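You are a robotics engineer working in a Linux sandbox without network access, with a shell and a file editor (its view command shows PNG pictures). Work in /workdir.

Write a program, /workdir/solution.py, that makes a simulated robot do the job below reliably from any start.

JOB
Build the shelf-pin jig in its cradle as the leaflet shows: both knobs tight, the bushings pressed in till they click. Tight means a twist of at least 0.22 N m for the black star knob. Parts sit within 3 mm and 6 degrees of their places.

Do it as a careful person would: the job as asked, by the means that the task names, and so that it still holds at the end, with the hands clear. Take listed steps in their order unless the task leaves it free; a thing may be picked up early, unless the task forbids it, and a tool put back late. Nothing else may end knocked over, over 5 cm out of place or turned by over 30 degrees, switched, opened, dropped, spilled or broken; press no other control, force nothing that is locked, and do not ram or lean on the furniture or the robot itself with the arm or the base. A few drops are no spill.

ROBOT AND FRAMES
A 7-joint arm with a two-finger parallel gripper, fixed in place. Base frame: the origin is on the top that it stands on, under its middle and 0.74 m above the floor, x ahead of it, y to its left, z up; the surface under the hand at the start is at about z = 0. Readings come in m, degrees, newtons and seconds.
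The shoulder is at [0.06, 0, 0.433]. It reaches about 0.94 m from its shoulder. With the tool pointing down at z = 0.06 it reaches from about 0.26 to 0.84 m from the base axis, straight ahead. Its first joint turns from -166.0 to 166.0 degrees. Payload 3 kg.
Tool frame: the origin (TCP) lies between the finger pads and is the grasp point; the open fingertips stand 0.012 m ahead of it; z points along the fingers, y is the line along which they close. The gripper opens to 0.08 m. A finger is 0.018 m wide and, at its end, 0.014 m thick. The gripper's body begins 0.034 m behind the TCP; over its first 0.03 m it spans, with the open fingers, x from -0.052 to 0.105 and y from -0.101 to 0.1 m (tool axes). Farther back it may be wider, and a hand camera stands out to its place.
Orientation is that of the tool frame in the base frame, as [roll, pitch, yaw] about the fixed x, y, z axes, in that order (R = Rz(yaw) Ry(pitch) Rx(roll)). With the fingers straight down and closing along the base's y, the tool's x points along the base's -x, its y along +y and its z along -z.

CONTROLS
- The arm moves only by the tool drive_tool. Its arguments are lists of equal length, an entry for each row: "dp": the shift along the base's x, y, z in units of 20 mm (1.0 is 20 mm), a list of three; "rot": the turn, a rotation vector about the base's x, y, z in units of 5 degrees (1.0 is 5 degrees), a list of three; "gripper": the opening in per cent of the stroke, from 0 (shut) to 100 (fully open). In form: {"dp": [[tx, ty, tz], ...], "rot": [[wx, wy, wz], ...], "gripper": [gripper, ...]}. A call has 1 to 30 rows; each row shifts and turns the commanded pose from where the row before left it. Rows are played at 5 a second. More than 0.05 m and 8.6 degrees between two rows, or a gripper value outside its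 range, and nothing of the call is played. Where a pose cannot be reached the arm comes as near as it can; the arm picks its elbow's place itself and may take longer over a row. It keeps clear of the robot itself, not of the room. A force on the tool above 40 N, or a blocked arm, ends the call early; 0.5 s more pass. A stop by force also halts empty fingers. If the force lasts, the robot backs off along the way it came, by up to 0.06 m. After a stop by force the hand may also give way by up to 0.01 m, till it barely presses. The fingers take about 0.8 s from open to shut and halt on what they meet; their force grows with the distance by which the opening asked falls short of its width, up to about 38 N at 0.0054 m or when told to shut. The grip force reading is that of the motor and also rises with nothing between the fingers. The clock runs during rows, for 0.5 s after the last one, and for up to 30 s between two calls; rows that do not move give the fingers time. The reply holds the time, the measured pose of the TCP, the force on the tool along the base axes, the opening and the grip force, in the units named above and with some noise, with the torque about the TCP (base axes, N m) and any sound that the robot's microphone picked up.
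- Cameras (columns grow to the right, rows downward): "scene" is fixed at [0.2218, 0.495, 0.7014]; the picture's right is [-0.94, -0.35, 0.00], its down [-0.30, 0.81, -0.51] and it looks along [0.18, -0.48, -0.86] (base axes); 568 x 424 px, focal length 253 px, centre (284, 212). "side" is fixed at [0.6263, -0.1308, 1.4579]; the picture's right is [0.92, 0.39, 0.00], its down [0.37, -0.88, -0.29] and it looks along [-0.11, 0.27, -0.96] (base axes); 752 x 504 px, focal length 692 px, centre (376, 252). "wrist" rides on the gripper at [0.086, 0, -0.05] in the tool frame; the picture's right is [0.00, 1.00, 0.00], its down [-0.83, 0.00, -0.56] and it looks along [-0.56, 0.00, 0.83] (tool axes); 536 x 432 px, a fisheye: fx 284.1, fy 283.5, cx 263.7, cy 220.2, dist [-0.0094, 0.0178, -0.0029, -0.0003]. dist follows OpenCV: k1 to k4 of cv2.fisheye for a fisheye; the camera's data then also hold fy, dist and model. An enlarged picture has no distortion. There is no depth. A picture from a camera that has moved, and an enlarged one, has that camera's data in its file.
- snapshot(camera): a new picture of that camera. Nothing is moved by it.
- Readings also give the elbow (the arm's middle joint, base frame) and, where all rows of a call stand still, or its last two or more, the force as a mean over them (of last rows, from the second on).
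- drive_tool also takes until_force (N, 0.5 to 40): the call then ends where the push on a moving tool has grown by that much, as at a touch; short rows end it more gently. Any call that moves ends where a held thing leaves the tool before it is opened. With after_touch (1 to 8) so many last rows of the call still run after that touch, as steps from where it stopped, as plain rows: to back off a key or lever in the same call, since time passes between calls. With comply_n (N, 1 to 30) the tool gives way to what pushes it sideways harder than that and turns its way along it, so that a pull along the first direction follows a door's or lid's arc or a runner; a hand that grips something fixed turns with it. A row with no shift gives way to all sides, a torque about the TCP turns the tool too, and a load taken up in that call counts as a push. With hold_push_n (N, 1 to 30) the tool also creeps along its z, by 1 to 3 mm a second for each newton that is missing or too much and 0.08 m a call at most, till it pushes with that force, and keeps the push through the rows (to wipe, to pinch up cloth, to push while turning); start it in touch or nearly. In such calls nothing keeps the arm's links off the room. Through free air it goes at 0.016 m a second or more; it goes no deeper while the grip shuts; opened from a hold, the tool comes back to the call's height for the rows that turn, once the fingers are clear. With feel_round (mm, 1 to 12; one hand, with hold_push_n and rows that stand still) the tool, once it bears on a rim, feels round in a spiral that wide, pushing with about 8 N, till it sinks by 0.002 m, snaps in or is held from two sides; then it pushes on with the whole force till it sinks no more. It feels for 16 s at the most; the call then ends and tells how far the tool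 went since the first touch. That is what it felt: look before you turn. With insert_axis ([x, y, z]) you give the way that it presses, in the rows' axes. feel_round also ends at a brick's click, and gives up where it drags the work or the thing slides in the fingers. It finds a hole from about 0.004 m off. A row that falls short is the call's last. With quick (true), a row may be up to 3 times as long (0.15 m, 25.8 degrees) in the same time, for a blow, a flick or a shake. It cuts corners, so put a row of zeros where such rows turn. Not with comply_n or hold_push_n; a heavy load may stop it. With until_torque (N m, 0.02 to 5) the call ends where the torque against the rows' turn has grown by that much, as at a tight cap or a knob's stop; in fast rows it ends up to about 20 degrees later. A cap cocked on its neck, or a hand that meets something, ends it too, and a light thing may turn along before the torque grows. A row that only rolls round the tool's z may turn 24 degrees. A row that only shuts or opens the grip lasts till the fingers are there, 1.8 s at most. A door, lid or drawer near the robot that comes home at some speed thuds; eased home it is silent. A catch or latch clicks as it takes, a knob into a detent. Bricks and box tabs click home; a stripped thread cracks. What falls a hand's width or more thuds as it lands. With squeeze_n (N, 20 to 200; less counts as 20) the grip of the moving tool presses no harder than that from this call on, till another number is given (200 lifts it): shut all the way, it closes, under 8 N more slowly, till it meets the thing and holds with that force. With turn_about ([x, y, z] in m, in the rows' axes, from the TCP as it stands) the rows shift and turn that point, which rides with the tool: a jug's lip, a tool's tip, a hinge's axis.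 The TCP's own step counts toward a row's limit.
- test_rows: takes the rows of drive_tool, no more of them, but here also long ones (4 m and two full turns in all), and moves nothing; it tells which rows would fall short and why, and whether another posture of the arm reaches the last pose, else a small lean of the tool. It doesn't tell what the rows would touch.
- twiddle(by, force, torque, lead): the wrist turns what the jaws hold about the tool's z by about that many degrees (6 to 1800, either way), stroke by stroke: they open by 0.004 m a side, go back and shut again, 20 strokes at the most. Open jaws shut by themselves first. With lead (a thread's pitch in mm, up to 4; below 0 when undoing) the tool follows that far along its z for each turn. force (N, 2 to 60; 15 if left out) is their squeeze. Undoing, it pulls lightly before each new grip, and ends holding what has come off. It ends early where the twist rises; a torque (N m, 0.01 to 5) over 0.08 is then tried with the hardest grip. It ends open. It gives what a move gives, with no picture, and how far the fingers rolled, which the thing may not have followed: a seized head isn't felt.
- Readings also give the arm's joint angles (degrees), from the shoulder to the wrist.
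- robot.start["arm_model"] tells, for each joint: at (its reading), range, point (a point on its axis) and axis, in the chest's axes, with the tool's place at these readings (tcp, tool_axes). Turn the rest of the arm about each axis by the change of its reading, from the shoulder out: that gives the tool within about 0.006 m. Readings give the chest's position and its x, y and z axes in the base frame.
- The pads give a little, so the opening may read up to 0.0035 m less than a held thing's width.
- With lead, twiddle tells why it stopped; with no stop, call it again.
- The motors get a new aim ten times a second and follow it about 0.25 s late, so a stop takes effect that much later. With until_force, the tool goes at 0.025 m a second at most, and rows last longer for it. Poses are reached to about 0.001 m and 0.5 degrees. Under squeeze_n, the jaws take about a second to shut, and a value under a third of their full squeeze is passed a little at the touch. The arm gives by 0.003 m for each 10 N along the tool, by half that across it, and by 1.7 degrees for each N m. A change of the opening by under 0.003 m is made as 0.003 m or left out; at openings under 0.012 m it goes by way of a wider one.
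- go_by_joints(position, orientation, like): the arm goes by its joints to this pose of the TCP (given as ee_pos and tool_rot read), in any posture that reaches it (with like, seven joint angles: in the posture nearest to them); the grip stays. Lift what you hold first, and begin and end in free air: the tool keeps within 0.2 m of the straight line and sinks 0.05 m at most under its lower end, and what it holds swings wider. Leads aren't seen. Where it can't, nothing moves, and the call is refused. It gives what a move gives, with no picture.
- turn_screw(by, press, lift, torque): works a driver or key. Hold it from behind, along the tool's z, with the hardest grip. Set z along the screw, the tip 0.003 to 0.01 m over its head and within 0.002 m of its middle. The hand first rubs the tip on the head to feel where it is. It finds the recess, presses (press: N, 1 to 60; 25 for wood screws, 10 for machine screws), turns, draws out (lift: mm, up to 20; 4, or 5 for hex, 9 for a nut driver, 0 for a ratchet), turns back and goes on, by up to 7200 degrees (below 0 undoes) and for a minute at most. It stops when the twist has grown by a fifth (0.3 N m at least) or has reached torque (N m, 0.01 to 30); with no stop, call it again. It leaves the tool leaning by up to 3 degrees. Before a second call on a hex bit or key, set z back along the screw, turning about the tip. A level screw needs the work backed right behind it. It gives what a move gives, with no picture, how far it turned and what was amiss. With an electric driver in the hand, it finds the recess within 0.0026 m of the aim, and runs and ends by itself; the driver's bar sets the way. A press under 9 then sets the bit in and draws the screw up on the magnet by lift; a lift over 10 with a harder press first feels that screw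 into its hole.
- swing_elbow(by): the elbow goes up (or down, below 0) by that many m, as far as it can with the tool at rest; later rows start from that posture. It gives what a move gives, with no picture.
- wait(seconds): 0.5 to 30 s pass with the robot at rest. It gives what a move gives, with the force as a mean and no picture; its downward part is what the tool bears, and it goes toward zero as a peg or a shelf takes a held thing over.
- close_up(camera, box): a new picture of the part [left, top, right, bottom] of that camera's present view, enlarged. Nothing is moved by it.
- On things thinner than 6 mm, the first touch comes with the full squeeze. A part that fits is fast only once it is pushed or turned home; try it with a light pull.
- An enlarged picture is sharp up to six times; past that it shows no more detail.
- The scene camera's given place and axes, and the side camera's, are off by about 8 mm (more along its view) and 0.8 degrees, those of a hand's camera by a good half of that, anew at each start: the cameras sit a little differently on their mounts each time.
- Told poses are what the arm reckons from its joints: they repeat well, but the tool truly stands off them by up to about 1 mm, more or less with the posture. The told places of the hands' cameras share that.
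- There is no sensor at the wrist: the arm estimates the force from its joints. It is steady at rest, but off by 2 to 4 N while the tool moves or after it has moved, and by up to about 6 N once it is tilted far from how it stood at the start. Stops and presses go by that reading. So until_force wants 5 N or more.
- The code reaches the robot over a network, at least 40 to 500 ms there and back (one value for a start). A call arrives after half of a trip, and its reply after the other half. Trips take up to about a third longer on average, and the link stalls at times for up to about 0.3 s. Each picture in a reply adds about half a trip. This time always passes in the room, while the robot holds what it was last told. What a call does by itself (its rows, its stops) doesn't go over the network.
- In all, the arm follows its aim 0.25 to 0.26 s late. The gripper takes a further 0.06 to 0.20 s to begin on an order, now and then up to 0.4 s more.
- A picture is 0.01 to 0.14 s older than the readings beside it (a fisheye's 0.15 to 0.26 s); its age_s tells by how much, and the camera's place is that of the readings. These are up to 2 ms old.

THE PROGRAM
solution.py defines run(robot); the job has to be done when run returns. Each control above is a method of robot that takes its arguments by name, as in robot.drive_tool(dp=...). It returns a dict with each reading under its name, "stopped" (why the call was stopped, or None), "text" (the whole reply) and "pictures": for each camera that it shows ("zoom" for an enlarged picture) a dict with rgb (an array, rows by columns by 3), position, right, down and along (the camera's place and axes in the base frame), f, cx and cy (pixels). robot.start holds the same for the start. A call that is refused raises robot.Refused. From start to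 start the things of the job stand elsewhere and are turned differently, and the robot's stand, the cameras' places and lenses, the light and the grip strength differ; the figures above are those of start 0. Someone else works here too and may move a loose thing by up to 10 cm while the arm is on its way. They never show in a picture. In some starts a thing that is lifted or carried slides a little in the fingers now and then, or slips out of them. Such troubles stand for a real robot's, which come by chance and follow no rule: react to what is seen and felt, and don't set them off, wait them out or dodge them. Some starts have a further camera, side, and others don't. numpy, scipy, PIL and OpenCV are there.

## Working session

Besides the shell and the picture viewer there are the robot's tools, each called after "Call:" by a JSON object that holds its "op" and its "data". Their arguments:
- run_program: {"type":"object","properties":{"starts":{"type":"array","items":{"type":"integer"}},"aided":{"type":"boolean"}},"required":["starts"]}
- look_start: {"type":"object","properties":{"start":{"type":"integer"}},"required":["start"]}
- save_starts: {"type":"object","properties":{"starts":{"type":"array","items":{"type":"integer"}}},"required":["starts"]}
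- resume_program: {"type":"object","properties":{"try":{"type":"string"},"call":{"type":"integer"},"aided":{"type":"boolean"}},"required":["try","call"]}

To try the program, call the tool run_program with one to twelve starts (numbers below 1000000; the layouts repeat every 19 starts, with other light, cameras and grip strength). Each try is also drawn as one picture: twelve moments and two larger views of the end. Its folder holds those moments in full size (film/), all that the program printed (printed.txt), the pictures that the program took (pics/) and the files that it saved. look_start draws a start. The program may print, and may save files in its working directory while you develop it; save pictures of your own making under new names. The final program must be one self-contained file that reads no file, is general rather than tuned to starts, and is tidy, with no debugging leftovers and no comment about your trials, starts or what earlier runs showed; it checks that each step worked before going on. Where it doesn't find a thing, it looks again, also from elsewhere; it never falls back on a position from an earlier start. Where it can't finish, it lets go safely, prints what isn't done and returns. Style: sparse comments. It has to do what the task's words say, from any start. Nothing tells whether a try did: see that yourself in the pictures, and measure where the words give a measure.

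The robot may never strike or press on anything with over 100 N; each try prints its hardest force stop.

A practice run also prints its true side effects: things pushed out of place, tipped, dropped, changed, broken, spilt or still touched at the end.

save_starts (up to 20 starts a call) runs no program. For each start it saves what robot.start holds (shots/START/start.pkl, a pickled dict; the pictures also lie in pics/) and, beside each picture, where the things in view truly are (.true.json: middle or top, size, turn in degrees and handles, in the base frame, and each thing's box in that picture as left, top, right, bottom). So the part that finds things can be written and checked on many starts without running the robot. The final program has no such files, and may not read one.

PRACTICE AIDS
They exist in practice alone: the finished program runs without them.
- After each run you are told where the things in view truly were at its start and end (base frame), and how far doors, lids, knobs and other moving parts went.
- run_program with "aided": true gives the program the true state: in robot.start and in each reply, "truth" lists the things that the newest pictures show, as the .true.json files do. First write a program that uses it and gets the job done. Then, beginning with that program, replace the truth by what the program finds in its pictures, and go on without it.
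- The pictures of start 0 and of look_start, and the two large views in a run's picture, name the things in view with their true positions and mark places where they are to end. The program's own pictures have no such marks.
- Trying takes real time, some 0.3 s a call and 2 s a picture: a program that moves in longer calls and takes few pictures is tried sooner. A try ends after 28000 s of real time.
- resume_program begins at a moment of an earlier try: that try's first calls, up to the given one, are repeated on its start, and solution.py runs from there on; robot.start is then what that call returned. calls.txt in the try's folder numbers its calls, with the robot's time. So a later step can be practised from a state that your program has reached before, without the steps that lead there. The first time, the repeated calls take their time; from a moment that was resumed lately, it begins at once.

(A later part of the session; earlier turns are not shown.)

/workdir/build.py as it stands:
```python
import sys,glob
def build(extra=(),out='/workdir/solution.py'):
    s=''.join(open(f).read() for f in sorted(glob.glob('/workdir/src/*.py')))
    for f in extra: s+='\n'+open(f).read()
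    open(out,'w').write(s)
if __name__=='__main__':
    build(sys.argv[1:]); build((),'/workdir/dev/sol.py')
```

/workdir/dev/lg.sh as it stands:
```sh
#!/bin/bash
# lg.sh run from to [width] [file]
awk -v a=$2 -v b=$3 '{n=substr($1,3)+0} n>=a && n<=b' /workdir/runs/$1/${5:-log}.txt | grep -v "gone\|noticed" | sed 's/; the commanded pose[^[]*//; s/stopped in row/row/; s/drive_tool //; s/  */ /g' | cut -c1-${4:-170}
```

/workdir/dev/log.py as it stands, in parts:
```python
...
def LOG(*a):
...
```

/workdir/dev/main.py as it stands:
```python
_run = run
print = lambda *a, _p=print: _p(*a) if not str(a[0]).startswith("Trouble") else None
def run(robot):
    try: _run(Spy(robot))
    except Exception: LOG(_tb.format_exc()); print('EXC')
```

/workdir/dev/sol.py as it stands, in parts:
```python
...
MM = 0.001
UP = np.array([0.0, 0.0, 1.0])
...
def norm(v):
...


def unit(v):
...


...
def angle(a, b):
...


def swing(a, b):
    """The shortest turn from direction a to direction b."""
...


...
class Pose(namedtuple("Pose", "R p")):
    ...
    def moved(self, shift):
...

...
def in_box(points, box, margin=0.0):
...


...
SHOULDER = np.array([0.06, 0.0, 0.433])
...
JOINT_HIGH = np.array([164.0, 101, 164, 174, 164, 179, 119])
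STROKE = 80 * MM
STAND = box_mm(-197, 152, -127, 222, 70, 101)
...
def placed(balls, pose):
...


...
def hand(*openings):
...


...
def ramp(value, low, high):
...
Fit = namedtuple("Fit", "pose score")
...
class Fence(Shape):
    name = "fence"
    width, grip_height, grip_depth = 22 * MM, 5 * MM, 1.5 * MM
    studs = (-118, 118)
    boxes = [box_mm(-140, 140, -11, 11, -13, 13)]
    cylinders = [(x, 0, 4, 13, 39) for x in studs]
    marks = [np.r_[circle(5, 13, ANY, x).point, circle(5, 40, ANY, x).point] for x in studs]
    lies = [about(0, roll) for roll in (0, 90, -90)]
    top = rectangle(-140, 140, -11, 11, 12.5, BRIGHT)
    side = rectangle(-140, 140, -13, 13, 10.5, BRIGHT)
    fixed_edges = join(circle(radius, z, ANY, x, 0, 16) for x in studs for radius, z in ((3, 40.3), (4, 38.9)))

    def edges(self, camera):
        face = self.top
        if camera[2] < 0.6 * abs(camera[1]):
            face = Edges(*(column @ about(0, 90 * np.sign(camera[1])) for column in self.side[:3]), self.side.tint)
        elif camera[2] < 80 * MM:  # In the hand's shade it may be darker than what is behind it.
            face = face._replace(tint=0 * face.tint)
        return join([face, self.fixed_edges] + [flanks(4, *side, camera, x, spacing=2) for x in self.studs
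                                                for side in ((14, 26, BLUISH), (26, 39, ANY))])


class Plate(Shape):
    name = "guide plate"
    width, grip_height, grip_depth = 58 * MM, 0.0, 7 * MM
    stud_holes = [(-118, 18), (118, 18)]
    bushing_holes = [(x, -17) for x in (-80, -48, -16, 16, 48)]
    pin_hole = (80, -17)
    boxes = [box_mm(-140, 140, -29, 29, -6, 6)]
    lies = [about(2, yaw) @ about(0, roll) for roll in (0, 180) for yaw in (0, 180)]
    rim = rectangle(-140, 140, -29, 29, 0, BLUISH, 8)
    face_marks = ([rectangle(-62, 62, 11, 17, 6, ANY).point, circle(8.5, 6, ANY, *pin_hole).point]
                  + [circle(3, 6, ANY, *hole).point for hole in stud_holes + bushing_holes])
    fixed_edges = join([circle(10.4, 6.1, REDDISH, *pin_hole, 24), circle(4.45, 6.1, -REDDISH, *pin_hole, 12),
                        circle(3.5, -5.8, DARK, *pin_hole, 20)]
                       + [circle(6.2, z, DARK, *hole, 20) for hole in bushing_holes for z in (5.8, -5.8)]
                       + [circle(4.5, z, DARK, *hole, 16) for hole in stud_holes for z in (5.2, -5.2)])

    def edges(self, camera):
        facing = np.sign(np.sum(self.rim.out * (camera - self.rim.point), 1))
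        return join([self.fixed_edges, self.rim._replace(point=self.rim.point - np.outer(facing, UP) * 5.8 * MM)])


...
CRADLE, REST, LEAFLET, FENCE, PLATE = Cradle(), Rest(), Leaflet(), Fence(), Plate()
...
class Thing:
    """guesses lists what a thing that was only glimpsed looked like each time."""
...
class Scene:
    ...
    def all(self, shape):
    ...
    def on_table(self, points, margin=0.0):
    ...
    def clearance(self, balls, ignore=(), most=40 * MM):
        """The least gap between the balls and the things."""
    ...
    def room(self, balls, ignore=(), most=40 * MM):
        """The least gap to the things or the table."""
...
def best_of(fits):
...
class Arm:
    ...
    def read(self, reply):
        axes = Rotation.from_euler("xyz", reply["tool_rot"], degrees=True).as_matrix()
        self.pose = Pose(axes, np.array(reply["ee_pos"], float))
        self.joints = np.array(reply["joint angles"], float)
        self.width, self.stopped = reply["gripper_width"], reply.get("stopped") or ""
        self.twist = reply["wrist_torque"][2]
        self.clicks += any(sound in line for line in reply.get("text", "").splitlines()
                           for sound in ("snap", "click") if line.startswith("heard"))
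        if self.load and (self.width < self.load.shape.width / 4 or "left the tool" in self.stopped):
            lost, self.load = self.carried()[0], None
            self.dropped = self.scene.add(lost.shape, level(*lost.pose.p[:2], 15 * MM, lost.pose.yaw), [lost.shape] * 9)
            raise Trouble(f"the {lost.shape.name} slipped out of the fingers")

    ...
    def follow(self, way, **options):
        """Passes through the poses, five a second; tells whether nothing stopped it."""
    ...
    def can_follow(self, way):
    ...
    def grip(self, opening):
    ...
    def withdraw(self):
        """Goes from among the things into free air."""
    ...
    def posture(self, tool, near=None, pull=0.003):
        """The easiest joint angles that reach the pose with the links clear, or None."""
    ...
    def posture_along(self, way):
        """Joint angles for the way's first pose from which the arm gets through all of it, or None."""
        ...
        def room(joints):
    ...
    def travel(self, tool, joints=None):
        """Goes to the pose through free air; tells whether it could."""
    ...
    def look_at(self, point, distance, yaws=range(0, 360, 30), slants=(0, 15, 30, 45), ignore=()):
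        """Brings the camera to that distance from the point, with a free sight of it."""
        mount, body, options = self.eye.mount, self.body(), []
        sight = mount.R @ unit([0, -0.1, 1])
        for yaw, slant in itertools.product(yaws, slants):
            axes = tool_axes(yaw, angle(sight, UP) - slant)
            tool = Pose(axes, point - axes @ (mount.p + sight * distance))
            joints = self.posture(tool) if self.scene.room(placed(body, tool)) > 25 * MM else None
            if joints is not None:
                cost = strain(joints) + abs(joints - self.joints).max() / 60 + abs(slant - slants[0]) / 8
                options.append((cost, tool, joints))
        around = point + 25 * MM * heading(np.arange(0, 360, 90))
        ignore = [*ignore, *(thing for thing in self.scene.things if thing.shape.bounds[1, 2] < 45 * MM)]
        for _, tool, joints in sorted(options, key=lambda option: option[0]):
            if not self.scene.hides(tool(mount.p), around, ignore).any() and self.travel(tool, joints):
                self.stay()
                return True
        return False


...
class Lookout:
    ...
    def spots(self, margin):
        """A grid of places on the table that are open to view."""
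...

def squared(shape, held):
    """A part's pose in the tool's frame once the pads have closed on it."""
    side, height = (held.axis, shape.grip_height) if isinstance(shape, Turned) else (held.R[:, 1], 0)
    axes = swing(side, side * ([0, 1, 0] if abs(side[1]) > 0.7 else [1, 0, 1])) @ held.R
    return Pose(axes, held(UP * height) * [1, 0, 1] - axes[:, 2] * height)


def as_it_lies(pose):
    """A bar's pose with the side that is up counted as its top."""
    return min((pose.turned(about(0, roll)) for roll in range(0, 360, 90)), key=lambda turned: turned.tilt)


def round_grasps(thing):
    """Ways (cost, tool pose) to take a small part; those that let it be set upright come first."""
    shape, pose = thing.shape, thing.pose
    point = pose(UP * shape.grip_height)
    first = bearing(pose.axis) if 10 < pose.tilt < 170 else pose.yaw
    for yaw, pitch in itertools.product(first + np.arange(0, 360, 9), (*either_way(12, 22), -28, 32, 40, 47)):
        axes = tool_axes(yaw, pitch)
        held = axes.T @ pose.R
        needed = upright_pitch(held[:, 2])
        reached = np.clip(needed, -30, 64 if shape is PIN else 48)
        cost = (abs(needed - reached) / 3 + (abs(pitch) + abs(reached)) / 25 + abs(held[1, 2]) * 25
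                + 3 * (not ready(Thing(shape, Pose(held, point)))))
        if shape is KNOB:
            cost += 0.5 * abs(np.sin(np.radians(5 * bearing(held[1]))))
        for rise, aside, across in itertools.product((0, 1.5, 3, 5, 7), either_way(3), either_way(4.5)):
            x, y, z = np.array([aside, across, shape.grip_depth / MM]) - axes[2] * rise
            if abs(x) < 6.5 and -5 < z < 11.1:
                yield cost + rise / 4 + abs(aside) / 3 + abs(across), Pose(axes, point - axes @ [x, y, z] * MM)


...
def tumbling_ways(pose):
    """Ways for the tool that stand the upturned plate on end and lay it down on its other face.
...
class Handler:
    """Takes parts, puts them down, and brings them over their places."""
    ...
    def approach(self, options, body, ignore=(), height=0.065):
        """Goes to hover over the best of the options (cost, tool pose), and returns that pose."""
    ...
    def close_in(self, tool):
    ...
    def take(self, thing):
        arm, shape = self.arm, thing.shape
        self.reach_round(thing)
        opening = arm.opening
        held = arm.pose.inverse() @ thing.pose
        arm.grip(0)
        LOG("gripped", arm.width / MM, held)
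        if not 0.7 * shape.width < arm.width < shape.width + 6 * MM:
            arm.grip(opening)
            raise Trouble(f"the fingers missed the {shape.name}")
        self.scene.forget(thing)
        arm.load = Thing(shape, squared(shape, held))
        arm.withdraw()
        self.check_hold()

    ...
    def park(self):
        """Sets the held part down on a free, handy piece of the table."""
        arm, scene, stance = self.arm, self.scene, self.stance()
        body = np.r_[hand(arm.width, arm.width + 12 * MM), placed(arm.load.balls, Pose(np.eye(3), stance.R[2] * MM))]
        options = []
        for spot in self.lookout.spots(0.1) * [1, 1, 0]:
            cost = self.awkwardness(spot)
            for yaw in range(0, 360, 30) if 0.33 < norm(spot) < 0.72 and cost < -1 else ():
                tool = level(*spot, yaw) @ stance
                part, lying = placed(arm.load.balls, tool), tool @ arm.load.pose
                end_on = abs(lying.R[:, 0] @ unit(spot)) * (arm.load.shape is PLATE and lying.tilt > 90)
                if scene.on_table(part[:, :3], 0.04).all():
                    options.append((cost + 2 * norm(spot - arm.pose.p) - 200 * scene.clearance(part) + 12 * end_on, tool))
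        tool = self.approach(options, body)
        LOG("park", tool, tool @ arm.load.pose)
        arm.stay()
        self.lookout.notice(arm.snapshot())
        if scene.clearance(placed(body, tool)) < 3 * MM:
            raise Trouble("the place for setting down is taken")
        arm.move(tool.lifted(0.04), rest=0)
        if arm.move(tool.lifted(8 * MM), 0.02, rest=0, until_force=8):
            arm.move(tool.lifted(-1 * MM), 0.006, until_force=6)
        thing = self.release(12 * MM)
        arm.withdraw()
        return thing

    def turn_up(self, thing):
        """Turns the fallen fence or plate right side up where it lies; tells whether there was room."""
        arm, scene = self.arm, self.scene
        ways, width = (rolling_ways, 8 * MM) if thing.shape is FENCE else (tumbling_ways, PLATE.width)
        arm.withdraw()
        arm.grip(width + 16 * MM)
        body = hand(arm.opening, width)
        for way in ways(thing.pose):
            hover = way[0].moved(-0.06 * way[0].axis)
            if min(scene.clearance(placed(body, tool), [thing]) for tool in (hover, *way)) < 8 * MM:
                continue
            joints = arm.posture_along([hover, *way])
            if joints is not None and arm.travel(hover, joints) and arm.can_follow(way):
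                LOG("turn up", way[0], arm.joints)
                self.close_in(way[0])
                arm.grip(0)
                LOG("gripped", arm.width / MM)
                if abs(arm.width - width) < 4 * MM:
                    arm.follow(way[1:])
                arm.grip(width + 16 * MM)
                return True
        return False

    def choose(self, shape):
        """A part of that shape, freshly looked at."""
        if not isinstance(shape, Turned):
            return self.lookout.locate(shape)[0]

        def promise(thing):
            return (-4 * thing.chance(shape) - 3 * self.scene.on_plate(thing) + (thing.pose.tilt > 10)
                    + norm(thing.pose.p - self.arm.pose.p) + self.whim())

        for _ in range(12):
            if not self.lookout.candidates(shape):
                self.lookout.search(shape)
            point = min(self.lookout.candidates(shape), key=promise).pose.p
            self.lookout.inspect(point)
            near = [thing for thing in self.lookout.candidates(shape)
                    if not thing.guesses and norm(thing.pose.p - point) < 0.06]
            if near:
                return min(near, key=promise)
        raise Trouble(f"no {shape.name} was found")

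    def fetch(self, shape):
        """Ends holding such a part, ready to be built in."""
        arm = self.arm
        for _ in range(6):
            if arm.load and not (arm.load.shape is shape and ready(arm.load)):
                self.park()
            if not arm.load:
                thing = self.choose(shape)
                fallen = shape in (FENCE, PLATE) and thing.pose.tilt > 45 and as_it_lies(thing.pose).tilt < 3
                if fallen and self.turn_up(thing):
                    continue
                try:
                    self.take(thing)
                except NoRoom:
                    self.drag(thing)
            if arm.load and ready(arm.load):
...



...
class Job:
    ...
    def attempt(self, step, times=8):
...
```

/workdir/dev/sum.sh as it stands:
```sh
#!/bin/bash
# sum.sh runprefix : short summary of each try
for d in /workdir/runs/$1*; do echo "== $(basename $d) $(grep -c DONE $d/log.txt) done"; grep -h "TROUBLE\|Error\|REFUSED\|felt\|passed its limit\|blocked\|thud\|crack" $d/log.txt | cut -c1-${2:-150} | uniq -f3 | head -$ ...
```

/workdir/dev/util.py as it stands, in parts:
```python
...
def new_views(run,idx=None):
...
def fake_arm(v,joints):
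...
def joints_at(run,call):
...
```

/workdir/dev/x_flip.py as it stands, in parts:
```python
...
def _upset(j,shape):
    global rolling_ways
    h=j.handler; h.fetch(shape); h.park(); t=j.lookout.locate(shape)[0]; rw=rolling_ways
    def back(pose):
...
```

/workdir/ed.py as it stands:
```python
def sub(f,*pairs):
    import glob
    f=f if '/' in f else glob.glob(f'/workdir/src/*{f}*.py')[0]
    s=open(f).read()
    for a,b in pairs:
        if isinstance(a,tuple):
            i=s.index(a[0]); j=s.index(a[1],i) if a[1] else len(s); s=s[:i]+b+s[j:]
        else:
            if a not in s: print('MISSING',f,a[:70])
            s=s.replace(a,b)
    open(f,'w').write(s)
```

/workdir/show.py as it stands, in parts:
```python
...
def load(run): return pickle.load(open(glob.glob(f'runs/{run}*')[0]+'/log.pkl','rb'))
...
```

Call:
{"op": "run_program", "data": {"starts": [2,18,20,12]}}

```text
start 2: the program ran to its end; ended at 1217 s after 756 calls; force stops 1, the hardest at 47 N; side effects: none; picture: runs/024_start2/film.png
truly, at the start (base frame, m): studded maple fence middle [0.389, 0.401, 0.027], turned 5.0 degrees; blue guide plate middle [0.781, 0.387, 0.018], turned 117.0 degrees; red index pin middle [0.434, 0.207, 0.018], turned 44.0 degrees; white nylon washer middle [0.619, 0.356, 0.029], turned -2.0 degrees; white nylon washer middle [0.622, 0.411, 0.029], turned -2.0 degrees; steel drill bushing middle [0.279, 0.103, 0.011], turned 160.0 degrees; steel drill bushing middle [0.409, 0.251, 0.011], turned -164.0 degrees; steel drill bushing middle [0.236, 0.139, 0.011], turned 22.0 degrees; steel drill bushing middle [-0.002, 0.308, 0.011], turned 106.0 degrees; steel drill bushing middle [0.2, 0.402, 0.011], turned -139.0 degrees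; black star knob middle [0.404, 0.477, 0.011], turned 136.0 degrees; black star knob middle [0.517, 0.473, 0.011], turned 81.0 degrees; knob holder middle [0.618, 0.311, 0.017], turned -2.0 degrees; plate rest middle [0.781, 0.387, 0.006], turned 27.0 degrees
truly, at the end (base frame, m): studded maple fence middle [0.398, 0.325, 0.039], turned 6.0 degrees; blue guide plate middle [0.401, 0.307, 0.044], turned 6.0 degrees; red index pin middle [0.482, 0.298, 0.055], turned 95.0 degrees; white nylon washer middle [0.515, 0.337, 0.053], turned -21.0 degrees; white nylon washer middle [0.281, 0.312, 0.053], turned -12.0 degrees; steel drill bushing middle [0.323, 0.281, 0.049], turned 122.0 degrees; steel drill bushing middle [0.419, 0.292, 0.049], turned -97.0 degrees; steel drill bushing middle [0.387, 0.288, 0.049], turned 15.0 degrees; steel drill bushing middle [0.451, 0.295, 0.049], turned -30.0 degrees; steel drill bushing middle [0.355, 0.285, 0.049], turned 171.0 degrees; black star knob middle [0.515, 0.338, 0.067], turned 148.0 degrees; black star knob middle [0.28, 0.313, 0.067], turned 156.0 degrees; knob holder middle [0.618, 0.311, 0.017], turned -2.0 degrees; jig leaflet middle [0.338, 0.626, 0.133], turned 5.0 degrees; plate rest middle [0.781, 0.387, 0.006], turned 27.0 degrees
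The jig is built.

start 18: the program ran to its end; ended at 1327 s after 854 calls; force stops 0; side effects: none; picture: runs/024_start18/film.png
truly, at the start (base frame, m): studded maple fence middle [0.435, 0.002, 0.027], turned 55.0 degrees; blue guide plate middle [0.171, -0.259, 0.018], turned -26.0 degrees; red index pin middle [0.691, 0.175, 0.018], turned -50.0 degrees; white nylon washer middle [0.299, -0.19, 0.029], turned -125.0 degrees; white nylon washer middle [0.344, -0.221, 0.029], turned -125.0 degrees; steel drill bushing middle [0.609, 0.106, 0.011], turned 113.0 degrees; steel drill bushing middle [0.332, 0.198, 0.011], turned -103.0 degrees; steel drill bushing middle [0.687, 0.355, 0.011], turned -133.0 degrees; steel drill bushing middle [0.335, 0.131, 0.011], turned 31.0 degrees; steel drill bushing middle [0.439, 0.243, 0.011], turned -52.0 degrees; black star knob middle [0.222, 0.13, 0.011], turned -152.0 degrees; black star knob middle [0.389, 0.068, 0.023], turned 4.0 degrees; knob holder middle [0.262, -0.164, 0.017], turned -125.0 degrees; jig leaflet middle [0.676, -0.071, 0.133], turned -133.0 degrees; plate rest middle [0.171, -0.259, 0.006], turned -116.0 degrees
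truly, at the end (base frame, m): studded maple fence middle [0.408, 0.068, 0.039], turned 50.0 degrees; blue guide plate middle [0.394, 0.078, 0.044], turned -130.0 degrees; red index pin middle [0.33, 0.028, 0.055], turned -135.0 degrees; white nylon washer middle [0.484, 0.158, 0.053], turned 11.0 degrees; white nylon washer middle [0.333, -0.023, 0.053], turned 88.0 degrees; steel drill bushing middle [0.412, 0.126, 0.049], turned 82.0 degrees; steel drill bushing middle [0.371, 0.077, 0.049], turned 161.0 degrees; steel drill bushing middle [0.351, 0.052, 0.049], turned -146.0 degrees; steel drill bushing middle [0.392, 0.101, 0.049], turned -41.0 degrees; steel drill bushing middle [0.433, 0.15, 0.049], turned -43.0 degrees; black star knob middle [0.332, -0.024, 0.067], turned -99.0 degrees; black star knob middle [0.484, 0.159, 0.067], turned 103.0 degrees; jig leaflet middle [0.676, -0.071, 0.133], turned -133.0 degrees; knob holder middle [0.262, -0.164, 0.017], turned -125.0 degrees; bushing holder middle [0.568, 0.286, 0.009], turned -130.0 degrees
The jig is built.

start 20: the program ran to its end; ended at 1351 s after 908 calls; force stops 1, the hardest at 40 N; side effects: none; picture: runs/024_start20/film.png
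truly, at the start (base frame, m): studded maple fence middle [0.349, 0.392, 0.027], turned 175.0 degrees; blue guide plate middle [0.87, 0.198, 0.012], turned -21.0 degrees; red index pin middle [0.21, 0.334, 0.018], turned -90.0 degrees; white nylon washer middle [0.626, 0.236, 0.029], turned -23.0 degrees; white nylon washer middle [0.648, 0.287, 0.029], turned -23.0 degrees; steel drill bushing middle [-0.004, 0.258, 0.009], turned 56.0 degrees; steel drill bushing middle [0.226, 0.298, 0.011], turned -169.0 degrees; steel drill bushing middle [0.185, 0.113, 0.011], turned -130.0 degrees; steel drill bushing middle [0.378, 0.119, 0.011], turned -44.0 degrees; steel drill bushing middle [0.266, 0.308, 0.009], turned 64.0 degrees; black star knob middle [0.322, 0.077, 0.011], turned 17.0 degrees; black star knob middle [0.458, 0.127, 0.011], turned -176.0 degrees; knob holder middle [0.609, 0.194, 0.017], turned -23.0 degrees; jig leaflet middle [0.514, 0.551, 0.133], turned -11.0 degrees; plate rest middle [0.784, 0.202, 0.006], turned -7.0 degrees
truly, at the end (base frame, m): studded maple fence middle [0.387, 0.251, 0.039], turned 177.0 degrees; blue guide plate middle [0.386, 0.233, 0.044], turned -2.0 degrees; red index pin middle [0.465, 0.213, 0.055], turned -93.0 degrees; white nylon washer middle [0.268, 0.256, 0.053], turned -62.0 degrees; white nylon washer middle [0.504, 0.245, 0.053], turned -27.0 degrees; steel drill bushing middle [0.401, 0.215, 0.049], turned 113.0 degrees; steel drill bushing middle [0.305, 0.219, 0.049], turned 86.0 degrees; steel drill bushing middle [0.433, 0.214, 0.049], turned -66.0 degrees; steel drill bushing middle [0.337, 0.218, 0.049], turned -11.0 degrees; steel drill bushing middle [0.369, 0.216, 0.049], turned -170.0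 degrees; black star knob middle [0.503, 0.245, 0.067], turned 169.0 degrees; black star knob middle [0.268, 0.256, 0.067], turned 177.0 degrees; knob holder middle [0.609, 0.194, 0.017], turned -23.0 degrees; jig leaflet middle [0.514, 0.551, 0.133], turned -11.0 degrees; plate rest middle [0.784, 0.202, 0.006], turned -7.0 degrees
The jig is built.

start 12: the program ran to its end; ended at 1055 s after 640 calls; force stops 0; side effects: none; picture: runs/024_start12/film.png
truly, at the start (base frame, m): studded maple fence middle [0.614, 0.071, 0.027], turned -158.0 degrees; blue guide plate middle [0.242, -0.111, 0.018], turned -41.0 degrees; red index pin middle [0.585, 0.342, 0.018], turned -145.0 degrees; white nylon washer middle [0.353, -0.024, 0.029], turned -134.0 degrees; white nylon washer middle [0.393, -0.062, 0.029], turned -134.0 degrees; steel drill bushing middle [0.71, 0.234, 0.011], turned -163.0 degrees; steel drill bushing middle [0.46, 0.211, 0.01], turned 53.0 degrees; steel drill bushing middle [0.845, 0.289, 0.011], turned -120.0 degrees; steel drill bushing middle [0.515, 0.285, 0.011], turned 86.0 degrees; steel drill bushing middle [0.567, 0.467, 0.011], turned 127.0 degrees; black star knob middle [0.342, 0.079, 0.014], turned 24.0 degrees; black star knob middle [0.377, 0.125, 0.017], turned -44.0 degrees; bushing holder middle [0.709, 0.38, 0.009], turned -132.0 degrees; knob holder middle [0.32, 0.007, 0.017], turned -134.0 degrees
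truly, at the end (base frame, m): studded maple fence middle [0.542, 0.166, 0.039], turned -132.0 degrees; blue guide plate middle [0.528, 0.178, 0.044], turned -132.0 degrees; red index pin middle [0.585, 0.342, 0.018], turned -145.0 degrees; white nylon washer middle [0.62, 0.255, 0.053], turned -61.0 degrees; white nylon washer middle [0.464, 0.078, 0.053], turned -123.0 degrees; steel drill bushing middle [0.71, 0.234, 0.011], turned -163.0 degrees; steel drill bushing middle [0.46, 0.211, 0.01], turned 53.0 degrees; steel drill bushing middle [0.845, 0.289, 0.011], turned -120.0 degrees; steel drill bushing middle [0.515, 0.285, 0.011], turned 86.0 degrees; steel drill bushing middle [0.567, 0.467, 0.011], turned 127.0 degrees; black star knob middle [0.308, 0.102, 0.016], turned 59.0 degrees; black star knob middle [0.622, 0.254, 0.067], turned -20.0 degrees; knob holder middle [0.32, 0.007, 0.017], turned -134.0 degrees; plate rest middle [0.242, -0.111, 0.006], turned -131.0 degrees
Not done: knob 2, bushing 1, click 1, bushing 2, click 2, bushing 3, click 3, bushing 4, click 4, bushing 5, click 5, index pin.
```

```bash
cd /workdir/dev; ./sum.sh 024 150 14; grep "drag\|located guide" ../runs/024_start2/log.txt | cut -c1-200; grep "stroke\|lag" ../runs/024_start2/log.txt | sed -n 18,28p; grep -A14 "DONE fence" ../runs/024_start18/log.txt | tail -7 | cut -c1-170; grep -B1 -A6 "turn up" ../runs/024_start18/log.txt | tail -9| cut -c1-170
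```

```text
== 024_start12 6 done
[c231 355s v64] TROUBLE the fingers missed the knob
== 024_start18 19 done
[c119 198s v35]   felt [0.36 0.55 0.26]
[c204 302s v60] REFUSED go_by_joints it found no way there; nothing moved [   7.   18.   -0.  161.  -31.    1. -193.] [0.4  0.08 0.12]
[c315 438s v91] TROUBLE the knob is not where it was
[c785 1238s v197] REFUSED go_by_joints it found no way there; nothing moved [  55.   34.  -57.  151. -107.  -29.   77.] [0.35 0.05 0.14]
== 024_start2 18 done
[c508 890s v127]    drive_tool {'until_force': 33} [323.8 281.8  72.5] F [-0.7  0.3  0.6] w 0 stopped in row 11: the force on the tool passed its limi
[c655 1086s v161] TROUBLE there is no room for the hand
== 024_start20 18 done
[c638 988s v155] TROUBLE the fingers missed the bushing
[c791 1212s v191]    drive_tool {'until_force': 33} [401.4 215.5  72.4] F [0.3 0.3 0.1] w 7.5 stopped in row 11: the force on the tool passed its limi
[c92 131s v31] located guide plate [781.26 387.1   19.14] yaw 116.82 tilt 0.6 score 0.87
[c96 143s v31] drag guide plate [781.26 387.1   19.14] yaw 116.82 tilt 0.6 [-30.31 -17.5    0.  ] [785.03 389.27  39.69] yaw 30.00 tilt 160.0@30 [  25.    66.2    4.1   70.    -5.8   24.3 -179.1]
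[c109 166s v35] located guide plate [754.68 370.47  19.04] yaw 117.00 tilt 0.7 score 0.83
[c140 209s v42] located guide plate [520.01  61.15   7.06] yaw -179.28 tilt 0.5 score 0.86
[c171 251s v49] located guide plate [400.73 305.91  44.68] yaw 6.21 tilt 0.1 score 0.75
[c328 531s v87]   stroke 179.9 -0.09 -0.05 33.1 13.9 False
[c330 532s v88]   lag 0.4588 2.179
[c333 547s v88]   stroke 180.1 -0.03 -0.05 33.1 13.5 False
[c335 548s v89]   lag -0.5785 1.553
[c338 563s v89]   stroke 179.8 0.07 0.02 33.3 13.2 False
[c340 564s v90]   lag 2.501 0.9291
[c343 574s v90]   stroke 29.4 0.05 -0.3 33.1 -103 True
[c345 575s v91]   lag 0.5974 0.827
[c348 579s v91]   stroke 2.997 -0.01 -0.32 33.1 -100.9 True
[c350 580s v92]   lag -0.1594 0.8166
[c385 627s v102]   stroke 180.3 0 -0.07 33.1 30.4 False
[c171 263s v50] upset False
[c179 269s v54] located guide plate [ 320.12 -420.57    6.83] yaw 0.29 tilt 0.3 score 0.90
[c179 269s v54] DONE upset plate
[c187 277s v58] located guide plate [ 320.05 -420.75    6.76] yaw 0.29 tilt 0.2 score 0.90
[c190 282s v58] grasp guide plate [ 320.05 -420.75    6.76] yaw 0.29 tilt 0.2 tool [ 320.05 -420.77   13.76] yaw -179.71 tilt 179.8 [-54.8  34.9  -2.4 133.3   6.8  11.9 -
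[c192 283s v59] last look [ 319.9 -420.7    6.9] yaw 0.26 tilt 0.2 score 0.89
[c195 290s v59] gripped 57.9 [ 0.29 -1.31  6.9 ] yaw 179.64 tilt 179.9
```

```bash
cd /workdir/dev; grep -c TROUBLE ../runs/024_start12/log.txt; ./lg.sh 024_start12 215 300 175 | head -32; ./lg.sh 024_start12 380 640 150 | grep "TROUBLE\|gripped\|recogn" | head -14
```

```text
9
[c221 332s v63] recognised knob [341.17 78.12 13.86] yaw 75.73 tilt 53.2@125 score 0.54 [knob; bushing] 
[c225 345s v63] grasp knob [341.17 78.12 13.86] yaw 75.73 tilt 53.2@125 tool [340.09 83.04 21.96] yaw 53.22 tilt 158.0@-127 [ 31.8 24.5 -9.3 153.8 -19.3 22.3 -191.4]
[c227 346s v64] last look [340.69 77.47 13.97] yaw 75.55 tilt 53.2@125 score 0.73
[c230 354s v64] gripped 22 [-0.09 3.99 8.49] yaw -18.21 tilt 130.3@-90
[c231 355s v64] TROUBLE the fingers missed the knob
[c242 368s v68] seen in [ 0.19 -0.07 8.44] 0.01367 0.06151
[c251 379s v72] recognised knob [377.01 124.66 16.01] yaw 45.53 tilt 90.2@136 score 0.70 [knob; bushing] 
[c255 387s v72] grasp knob [377.01 124.66 16.01] yaw 45.53 tilt 90.2@136 tool [373.68 134.18 19.75] yaw -44.22 tilt 133.0@-44 [113.8 56.6 -47.8 155.7 -22.9 5.3 -39.2]
[c257 388s v73] last look [376.78 125.15 16.13] yaw 45.53 tilt 90.2@136 score 0.53
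[c260 395s v73] gripped 34.1 [3.48 5.11 9.34] yaw -135.24 tilt 136.6@-180
[c264 399s v74] in hand [ 3.95 -0.19 8.87] yaw -137.38 tilt 143.9@-179 score 0.53 [-0.59 -0.01 -0.81] 34.1
[c269 410s v74] park [360. 380. 21.1] yaw -0.00 tilt 147.0@180 [358.48 380.19 11.5 ] yaw 143.44 tilt 3.2@173
[c274 417s v75] {'until_force': 6} [360.7 379.6 23.3] F [-1.7 1.6 2.4] w 34.1 row 7: asked
[c285 429s v79] recognised knob [360.23 379.03 11.17] yaw 71.25 tilt 0.1 score 0.80 [knob; bushing] 
[c288 434s v79] grasp knob [360.23 379.03 11.17] yaw 71.25 tilt 0.1 tool [360.23 379.02 21.67] yaw -54.75 tilt 180.0 [ 52.8 32.7 -0.8 136. 2. 11.5 -75.3]
[c290 435s v80] last look [360.51 378.97 11.29] yaw 71.22 tilt 0.1 score 0.79
[c293 443s v80] gripped 33.5 [ 0.54 -0.39 10.61] yaw -125.92 tilt 179.8
[c297 447s v81] in hand [-0.36 -1.39 15.38] yaw -125.81 tilt 179.4 score 0.67 [-0.01 0. -1. ] 33.2
[c299 450s v81] bring [620.33 251.96 91.38] yaw -47.35 tilt 179.4 [ 24.6 35.5 -0.4 111.8 0.9 33.1 -109.2]
[c396 697s v103] recognised knob [337.25 79.48 15.86] yaw 51.45 tilt 89.8@141 score 0.65 [knob; bushing] 
[c405 714s v104] gripped 22 [ 1.5 -5.12 5.98] yaw 179.73 tilt 90.1@90
[c406 716s v104] TROUBLE the fingers missed the knob
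[c429 742s v113] recognised knob [333.24 83. 15.73] yaw 51.36 tilt 89.7@141 score 0.66 [knob; bushing] 
[c438 760s v114] gripped 22 [ 0.17 -5.63 5.44] yaw 179.47 tilt 90.3@90
[c439 761s v114] TROUBLE the fingers missed the knob
[c462 787s v123] recognised knob [328.71 86.89 16.02] yaw 51.90 tilt 89.7@142 score 0.65 [knob; bushing] 
[c471 805s v124] gripped 22 [-0.67 -5. 5.28] yaw -179.76 tilt 90.0@90
[c472 806s v124] TROUBLE the fingers missed the knob
[c495 833s v133] recognised knob [325.62 89.58 16.3 ] yaw 51.48 tilt 89.9@141 score 0.55 [knob; bushing] 
[c504 850s v134] gripped 22 [ 0.18 -4.99 5.56] yaw 179.65 tilt 90.4@90
[c505 852s v134] TROUBLE the fingers missed the knob
[c528 878s v143] recognised knob [320.84 91.33 16.17] yaw 50.66 tilt 90.3@141 score 0.55 [knob; bushing] 
[c538 902s v144] gripped 22 [1.5 4.52 9.95] yaw 6.09 tilt 93.7@-82
```

```bash
cd /workdir; cat > e1.py <<'E'
from ed import sub
sub('h_handling',
(('def squared(','def as_it_lies'),'''def squared(shape, held, width):
    """A part's pose in the tool's frame once the pads have closed on it to that width."""
    side, height = (held.axis, shape.grip_height) if isinstance(shape, Turned) else (held.R[:, 1], 0)

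    def misfit(aim):
        across = shape.points @ (swing(side, aim) @ held.R)[1]
        return abs(np.ptp(across) - width - 1.5 * MM) / MM + angle(side, aim) / 10

    axes = swing(side, min((side + 1e-6) * [[0, 1, 0], [1, 0, 1]], key=misfit)) @ held.R
    return Pose(axes, (held(UP * height) - axes[:, 2] * height) * [1, 0, 1])


'''),
("squared(shape, held))","squared(shape, held, arm.width))"),
("if not 0.7 * shape.width < arm.width < shape.width + 6 * MM:","if not EMPTY < arm.width < shape.width + 8 * MM:"))
sub('b_arm',("STROKE = 80 * MM","STROKE, EMPTY = 80 * MM, 3 * MM"))
sub('f_arm',("self.width < self.load.shape.width / 4","self.width < EMPTY"))
E
python3 e1.py; cd dev; ./lg.sh 024_start18 160 171 200; cat > t25.py <<'E'
from util import *
eye,(v,)=new_views('024_start18',[50]); arm=fake_arm(v,joints_at('024_start18',168)); sc=arm.scene; t=sc.all(PLATE)[0]
body=hand(0.074,0.058)
for way in tumbling_ways(t.pose):
    hover=way[0].moved(-0.06*way[0].axis)
    print({o.shape.name:round(g*1000) for o in sc.things if o is not t and (g:=min(sc.clearance(placed(body,w),[x for x in sc.things if x is not o]) for w in way))<0.01},arm.posture_along([hover,*way]))
E
python3 t25.py
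```

```text
[c170 260s v50] located guide plate [ 320.05 -420.6 6.89] yaw 0.29 tilt 0.3 score 0.91
[c171 263s v50] upset False
{'walls': -65} None
{'walls': -33} None
{'walls': -25} None
{'walls': -40} None
```

```bash
cd /workdir; cat > e1.py <<'E'
from ed import sub
sub('h_handling',
('''def round_grasps(''','''def fallen(shape, pose):
    return shape in (FENCE, PLATE) and pose.tilt > 45 and as_it_lies(pose).tilt < 3


def round_grasps('''),
('''        tool = self.approach(options, body)
        LOG("park"''','''        if fallen(arm.load.shape, stance @ arm.load.pose):
            roomy = (option for option in sorted(options, key=lambda option: option[0])[:900:3]
                     if any(self.turning_ways(Thing(arm.load.shape, option[1] @ arm.load.pose))))
            options = list(itertools.islice(roomy, 6)) or options
        tool = self.approach(options, body)
        LOG("park"'''),
('''                part, lying = placed(arm.load.balls, tool), tool @ arm.load.pose
                end_on = abs(lying.R[:, 0] @ unit(spot)) * (arm.load.shape is PLATE and lying.tilt > 90)
''','''                part = placed(arm.load.balls, tool)
'''),(" + 12 * end_on, tool))",", tool))"),
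(('    def turn_up(','    def choose('),'''    def turning_ways(self, thing):
        """Yields the clear ways that turn the fallen fence or plate right side up, each with its first posture."""
        body = hand(thing.shape.turning_width, thing.shape.turning_width + 16 * MM)
        for way in (rolling_ways if thing.shape is FENCE else tumbling_ways)(thing.pose):
            way = [way[0].moved(-0.06 * way[0].axis), *way]
            if all(self.scene.clearance(placed(body, tool), [thing]) > 8 * MM for tool in way):
                joints = self.arm.posture_along(way)
                if joints is not None:
                    yield way, joints

    def turn_up(self, thing):
        """Turns the fallen part where it lies; tells whether there was room."""
        arm, width = self.arm, thing.shape.turning_width
        arm.withdraw()
        arm.grip(width + 16 * MM)
        for (hover, grasp, *way), joints in self.turning_ways(thing):
            if arm.travel(hover, joints) and arm.can_follow([grasp, *way]):
                LOG("turn up", grasp, arm.joints)
                self.close_in(grasp)
                arm.grip(0)
                LOG("gripped", arm.width / MM)
                if abs(arm.width - width) < 4 * MM:
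                    arm.follow(way)
                arm.grip(width + 16 * MM)
                return True
        return False

'''),
('''                fallen = shape in (FENCE, PLATE) and thing.pose.tilt > 45 and as_it_lies(thing.pose).tilt < 3
                if fallen and self''','''                if fallen(shape, thing.pose) and self'''))
sub('d_shapes',("    width, grip_height, grip_depth = 22 * MM, 5 * MM, 1.5 * MM","    width, turning_width, grip_height, grip_depth = 22 * MM, 8 * MM, 5 * MM, 1.5 * MM"),
("    width, grip_height, grip_depth = 58 * MM, 0.0, 7 * MM","    width, turning_width, grip_height, grip_depth = 58 * MM, 58 * MM, 0.0, 7 * MM"))
sub('dev/x_flip.py',("    global rolling_ways\n","    global rolling_ways, fallen\n"),("h.fetch(shape); h.park();","h.fetch(shape); f=fallen; fallen=lambda *a:True; h.park(); fallen=f;"))
E
python3 e1.py; python3 build.py dev/log.py dev/x_flip.py dev/main.py; python3 -c "import solution"; cd dev;  ./lg.sh 024_start2 640 680 150 | head; ./lg.sh 024_start20 625 680 170 | head -12; ./lg.sh 024_start18 305 340 150 | head -8; grep -h "pressed" ../runs/024*/log.txt | awk '{printf "%s/%s ",$5,$6}'
```

```text
[c642 1057s v157] {'until_force': 33} [418.6 292. 72.5] F [-1.6 -1.3 3.9] w 0 row 19: asked[heard: snap]
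[c644 1059s v157] pressed 0.4993 1
[c644 1059s v157] DONE click 4
[c653 1068s v161] recognised knob [1021.86 508.86 26.32] yaw 102.80 tilt 146.1@179 score 0.36 [bushing; knob; washer] 
[c653 1068s v161] recognised bushing [1024.04 505.49 22.24] yaw 113.94 tilt 138.5@-174 score 0.59 [bushing; knob; washer] 
[c653 1068s v161] recognised knob [996.73 492.73 50.08] yaw 110.37 tilt 145.6@177 score 0.43 [bushing; knob; washer] 
[c655 1086s v161] TROUBLE there is no room for the hand
[c665 1096s v165] seen in [ 0.22 0.29 -4.34] 0.1429 0.2321
[c670 1104s v167] recognised knob [1014.3 528.3 28.55] yaw 76.39 tilt 137.9@-174 score 0.47 [bushing; knob; washer] 
[c625 964s v154] recognised bushing [ -4.3 258.2 8.91] yaw 89.01 tilt 69.1@159 score 0.59 [bushing; knob; washer] 
[c632 980s v154] grasp bushing [ -4.3 258.2 8.91] yaw 89.01 tilt 69.1@159 tool [-17.18 264.19 15.63] yaw -56.92 tilt 133.0@-57 [ 76.6 45.7 30.9 129.5 -35.2 65.7 17.3]
[c634 980s v155] last look [ -3.99 258.33 8.78] yaw 89.24 tilt 69.1@159 score 0.73
[c637 987s v155] gripped 8.8 [ 3.48 -7.65 15.07] yaw -155.58 tilt 142.6@115
[c638 988s v155] TROUBLE the fingers missed the bushing
[c649 999s v159] seen in [-0.05 -0.3 -4.65] 0.03333 0.2099
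[c660 1010s v163] recognised bushing [ -3.15 253.2 9.28] yaw 122.81 tilt 89.4@-147 score 0.62 [bushing; knob; washer] 
[c665 1029s v163] drag bushing [ -3.15 253.2 9.28] yaw 122.81 tilt 89.4@-147 [ 0. 35. 0.] [ -3.15 248.84 33.72] yaw -90.00 tilt 160.0@-90 [ 64.5 23.4 27.2 159.4 -27.5 22.
[c667 1035s v163] {'until_force': 6} [ -3.6 249.4 33.8] F [-1. -0.3 2. ] w 0 row 13: asked
[c679 1050s v167] recognised washer [ 2.05 265.61 12.31] yaw -178.55 tilt 90.1@-89 score 0.40 [bushing; knob; washer] 
[c679 1050s v167] recognised bushing [ 1.37 264.27 7.93] yaw 105.37 tilt 69.5@-170 score 0.53 [bushing; knob; washer] 
[c309 432s v89] recognised knob [222.62 131.05 11.36] yaw -151.75 tilt 0.4 score 0.83 [knob; bushing] 
[c312 438s v89] grasp knob [222.62 131.05 11.36] yaw -151.75 tilt 0.4 tool [222.66 131.05 21.86] yaw 10.25 tilt 180.0 [ -1.9 26.4 18.1 161.5 -128.7 10
[c314 438s v90] last look [221.62 130.87 11.36] yaw -151.74 tilt 0.4 score 0.06
[c315 438s v91] TROUBLE the knob is not where it was
[c326 451s v95] seen in [-0.01 0.07 8.87] 0.08416 0.1005
[c334 461s v99] recognised knob [319.39 420.24 11.62] yaw 113.92 tilt 0.4 score 0.86 [knob; bushing] 
[c337 465s v99] grasp knob [319.39 420.24 11.62] yaw 113.92 tilt 0.4 tool [319.36 420.22 22.12] yaw -120.08 tilt 180.0 [ 57.7 33.3 0.4 134.3 -1.2 12.2
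[c339 466s v100] last look [319.35 420.09 11.57] yaw 114.02 tilt 0.4 score 0.85
0.764/1 0.664/1 0.464/1 0.664/1 0.764/1 0.4993/1 0.4993/1 0.3993/1 0.4993/1 0.4993/1 0.2909/1 0.3909/1 0.3909/1 0.3909/1 0.3909/1 
```

```bash
cd /workdir/dev; python3 sv.py 024_start2 157,158,160 3 0.55 n; grep "table\|noticed" ../runs/024_start2/log.txt | cut -c1-900
```

```text
[c14 18s v4] table 5.997 [-0.63  0.69 -0.38  0.46]
[c44 60s v16] table 5.987 [-0.64  0.69 -0.39  0.47]
[c44 60s v16] noticed [index pin [432.89 204.49  15.  ] yaw 0.00 tilt 0.0; washer [626.94 413.98  15.  ] yaw 0.00 tilt 0.0; washer [624.4 357.1  15. ] yaw 0.00 tilt 0.0; bushing [234.12 137.81  15.  ] yaw 0.00 tilt 0.0; bushing [277.67 101.64  15.  ] yaw 0.00 tilt 0.0; bushing [409.   249.73  15.  ] yaw 0.00 tilt 0.0; knob [522.31 465.52  15.  ] yaw 0.00 tilt 0.0; bushing [198.94 403.61  15.  ] yaw 0.00 tilt 0.0; knob [405.06 469.31  15.  ] yaw 0.00 tilt 0.0; bushing [ -3.26 306.65  15.  ] yaw 0.00 tilt 0.0; knob [1032.72  501.58   15.  ] yaw 0.00 tilt 0.0]
```

View /workdir/m1.png

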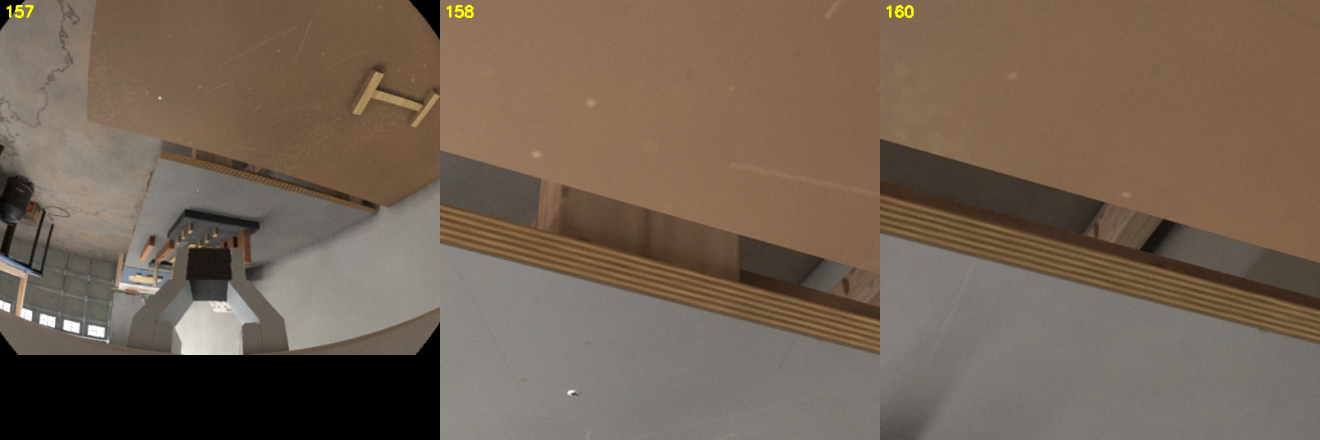

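```bash
cd /workdir; cat > e1.py <<'E'
from ed import sub
sub('b_arm',("STROKE, EMPTY = 80 * MM, 3 * MM","STROKE, EMPTY, REACH = 80 * MM, 3 * MM, 1.0"))
sub('e_z',("scene.on_table(points, 35 * MM))","scene.on_table(points, 35 * MM) & (norm(points - SHOULDER) < REACH))"),
(('            sunk = -scene.room','        if best_of(fits)'),'''            gap = scene.room(placed(shape.balls, found.pose)) / MM
            unlikely = ramp(-gap, 2.5, 6) + ramp(gap, 4, 9)
            fits.append(Fit(found.pose, found.score * min(1.0, share / 0.9) * (1 - 0.4 * unlikely)))
'''))
sub('g_survey',("(norm(spots) < 1)","(norm(spots - SHOULDER) < REACH)"),
("        spots = spots[self.scene.on_table(spots, margin) & (norm(spots - SHOULDER) < REACH) & ~in_box(spots + UP * 0.07, STAND)]\n",
"        spots = spots[self.scene.on_table(spots, margin) & (norm(spots - SHOULDER) < REACH)]\n        spots = spots[~in_box(spots + UP * 0.07, STAND)]\n"))
sub('i_job',("        self.handler = Handler(self.arm, self.lookout)\n","        self.handler = Handler(self.arm, self.lookout)\n        self.brought = False\n"),
("    def attempt(self, step, times=8):\n","    def attempt(self, step, times=10):\n        self.brought = False\n"),
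('''        LOG("bring", tool, arm.joints)\n''','''        self.brought = True\n        LOG("bring", tool, arm.joints)\n'''),
("return self.handler.setbacks and not self.arm.load","return self.brought and not self.arm.load"),
("in (2, 5):","in (2, 5, 8):"))
E
python3 e1.py; python3 build.py dev/log.py dev/x_flip.py dev/main.py; python3 -c "import solution"
```

```text
(no output)
```

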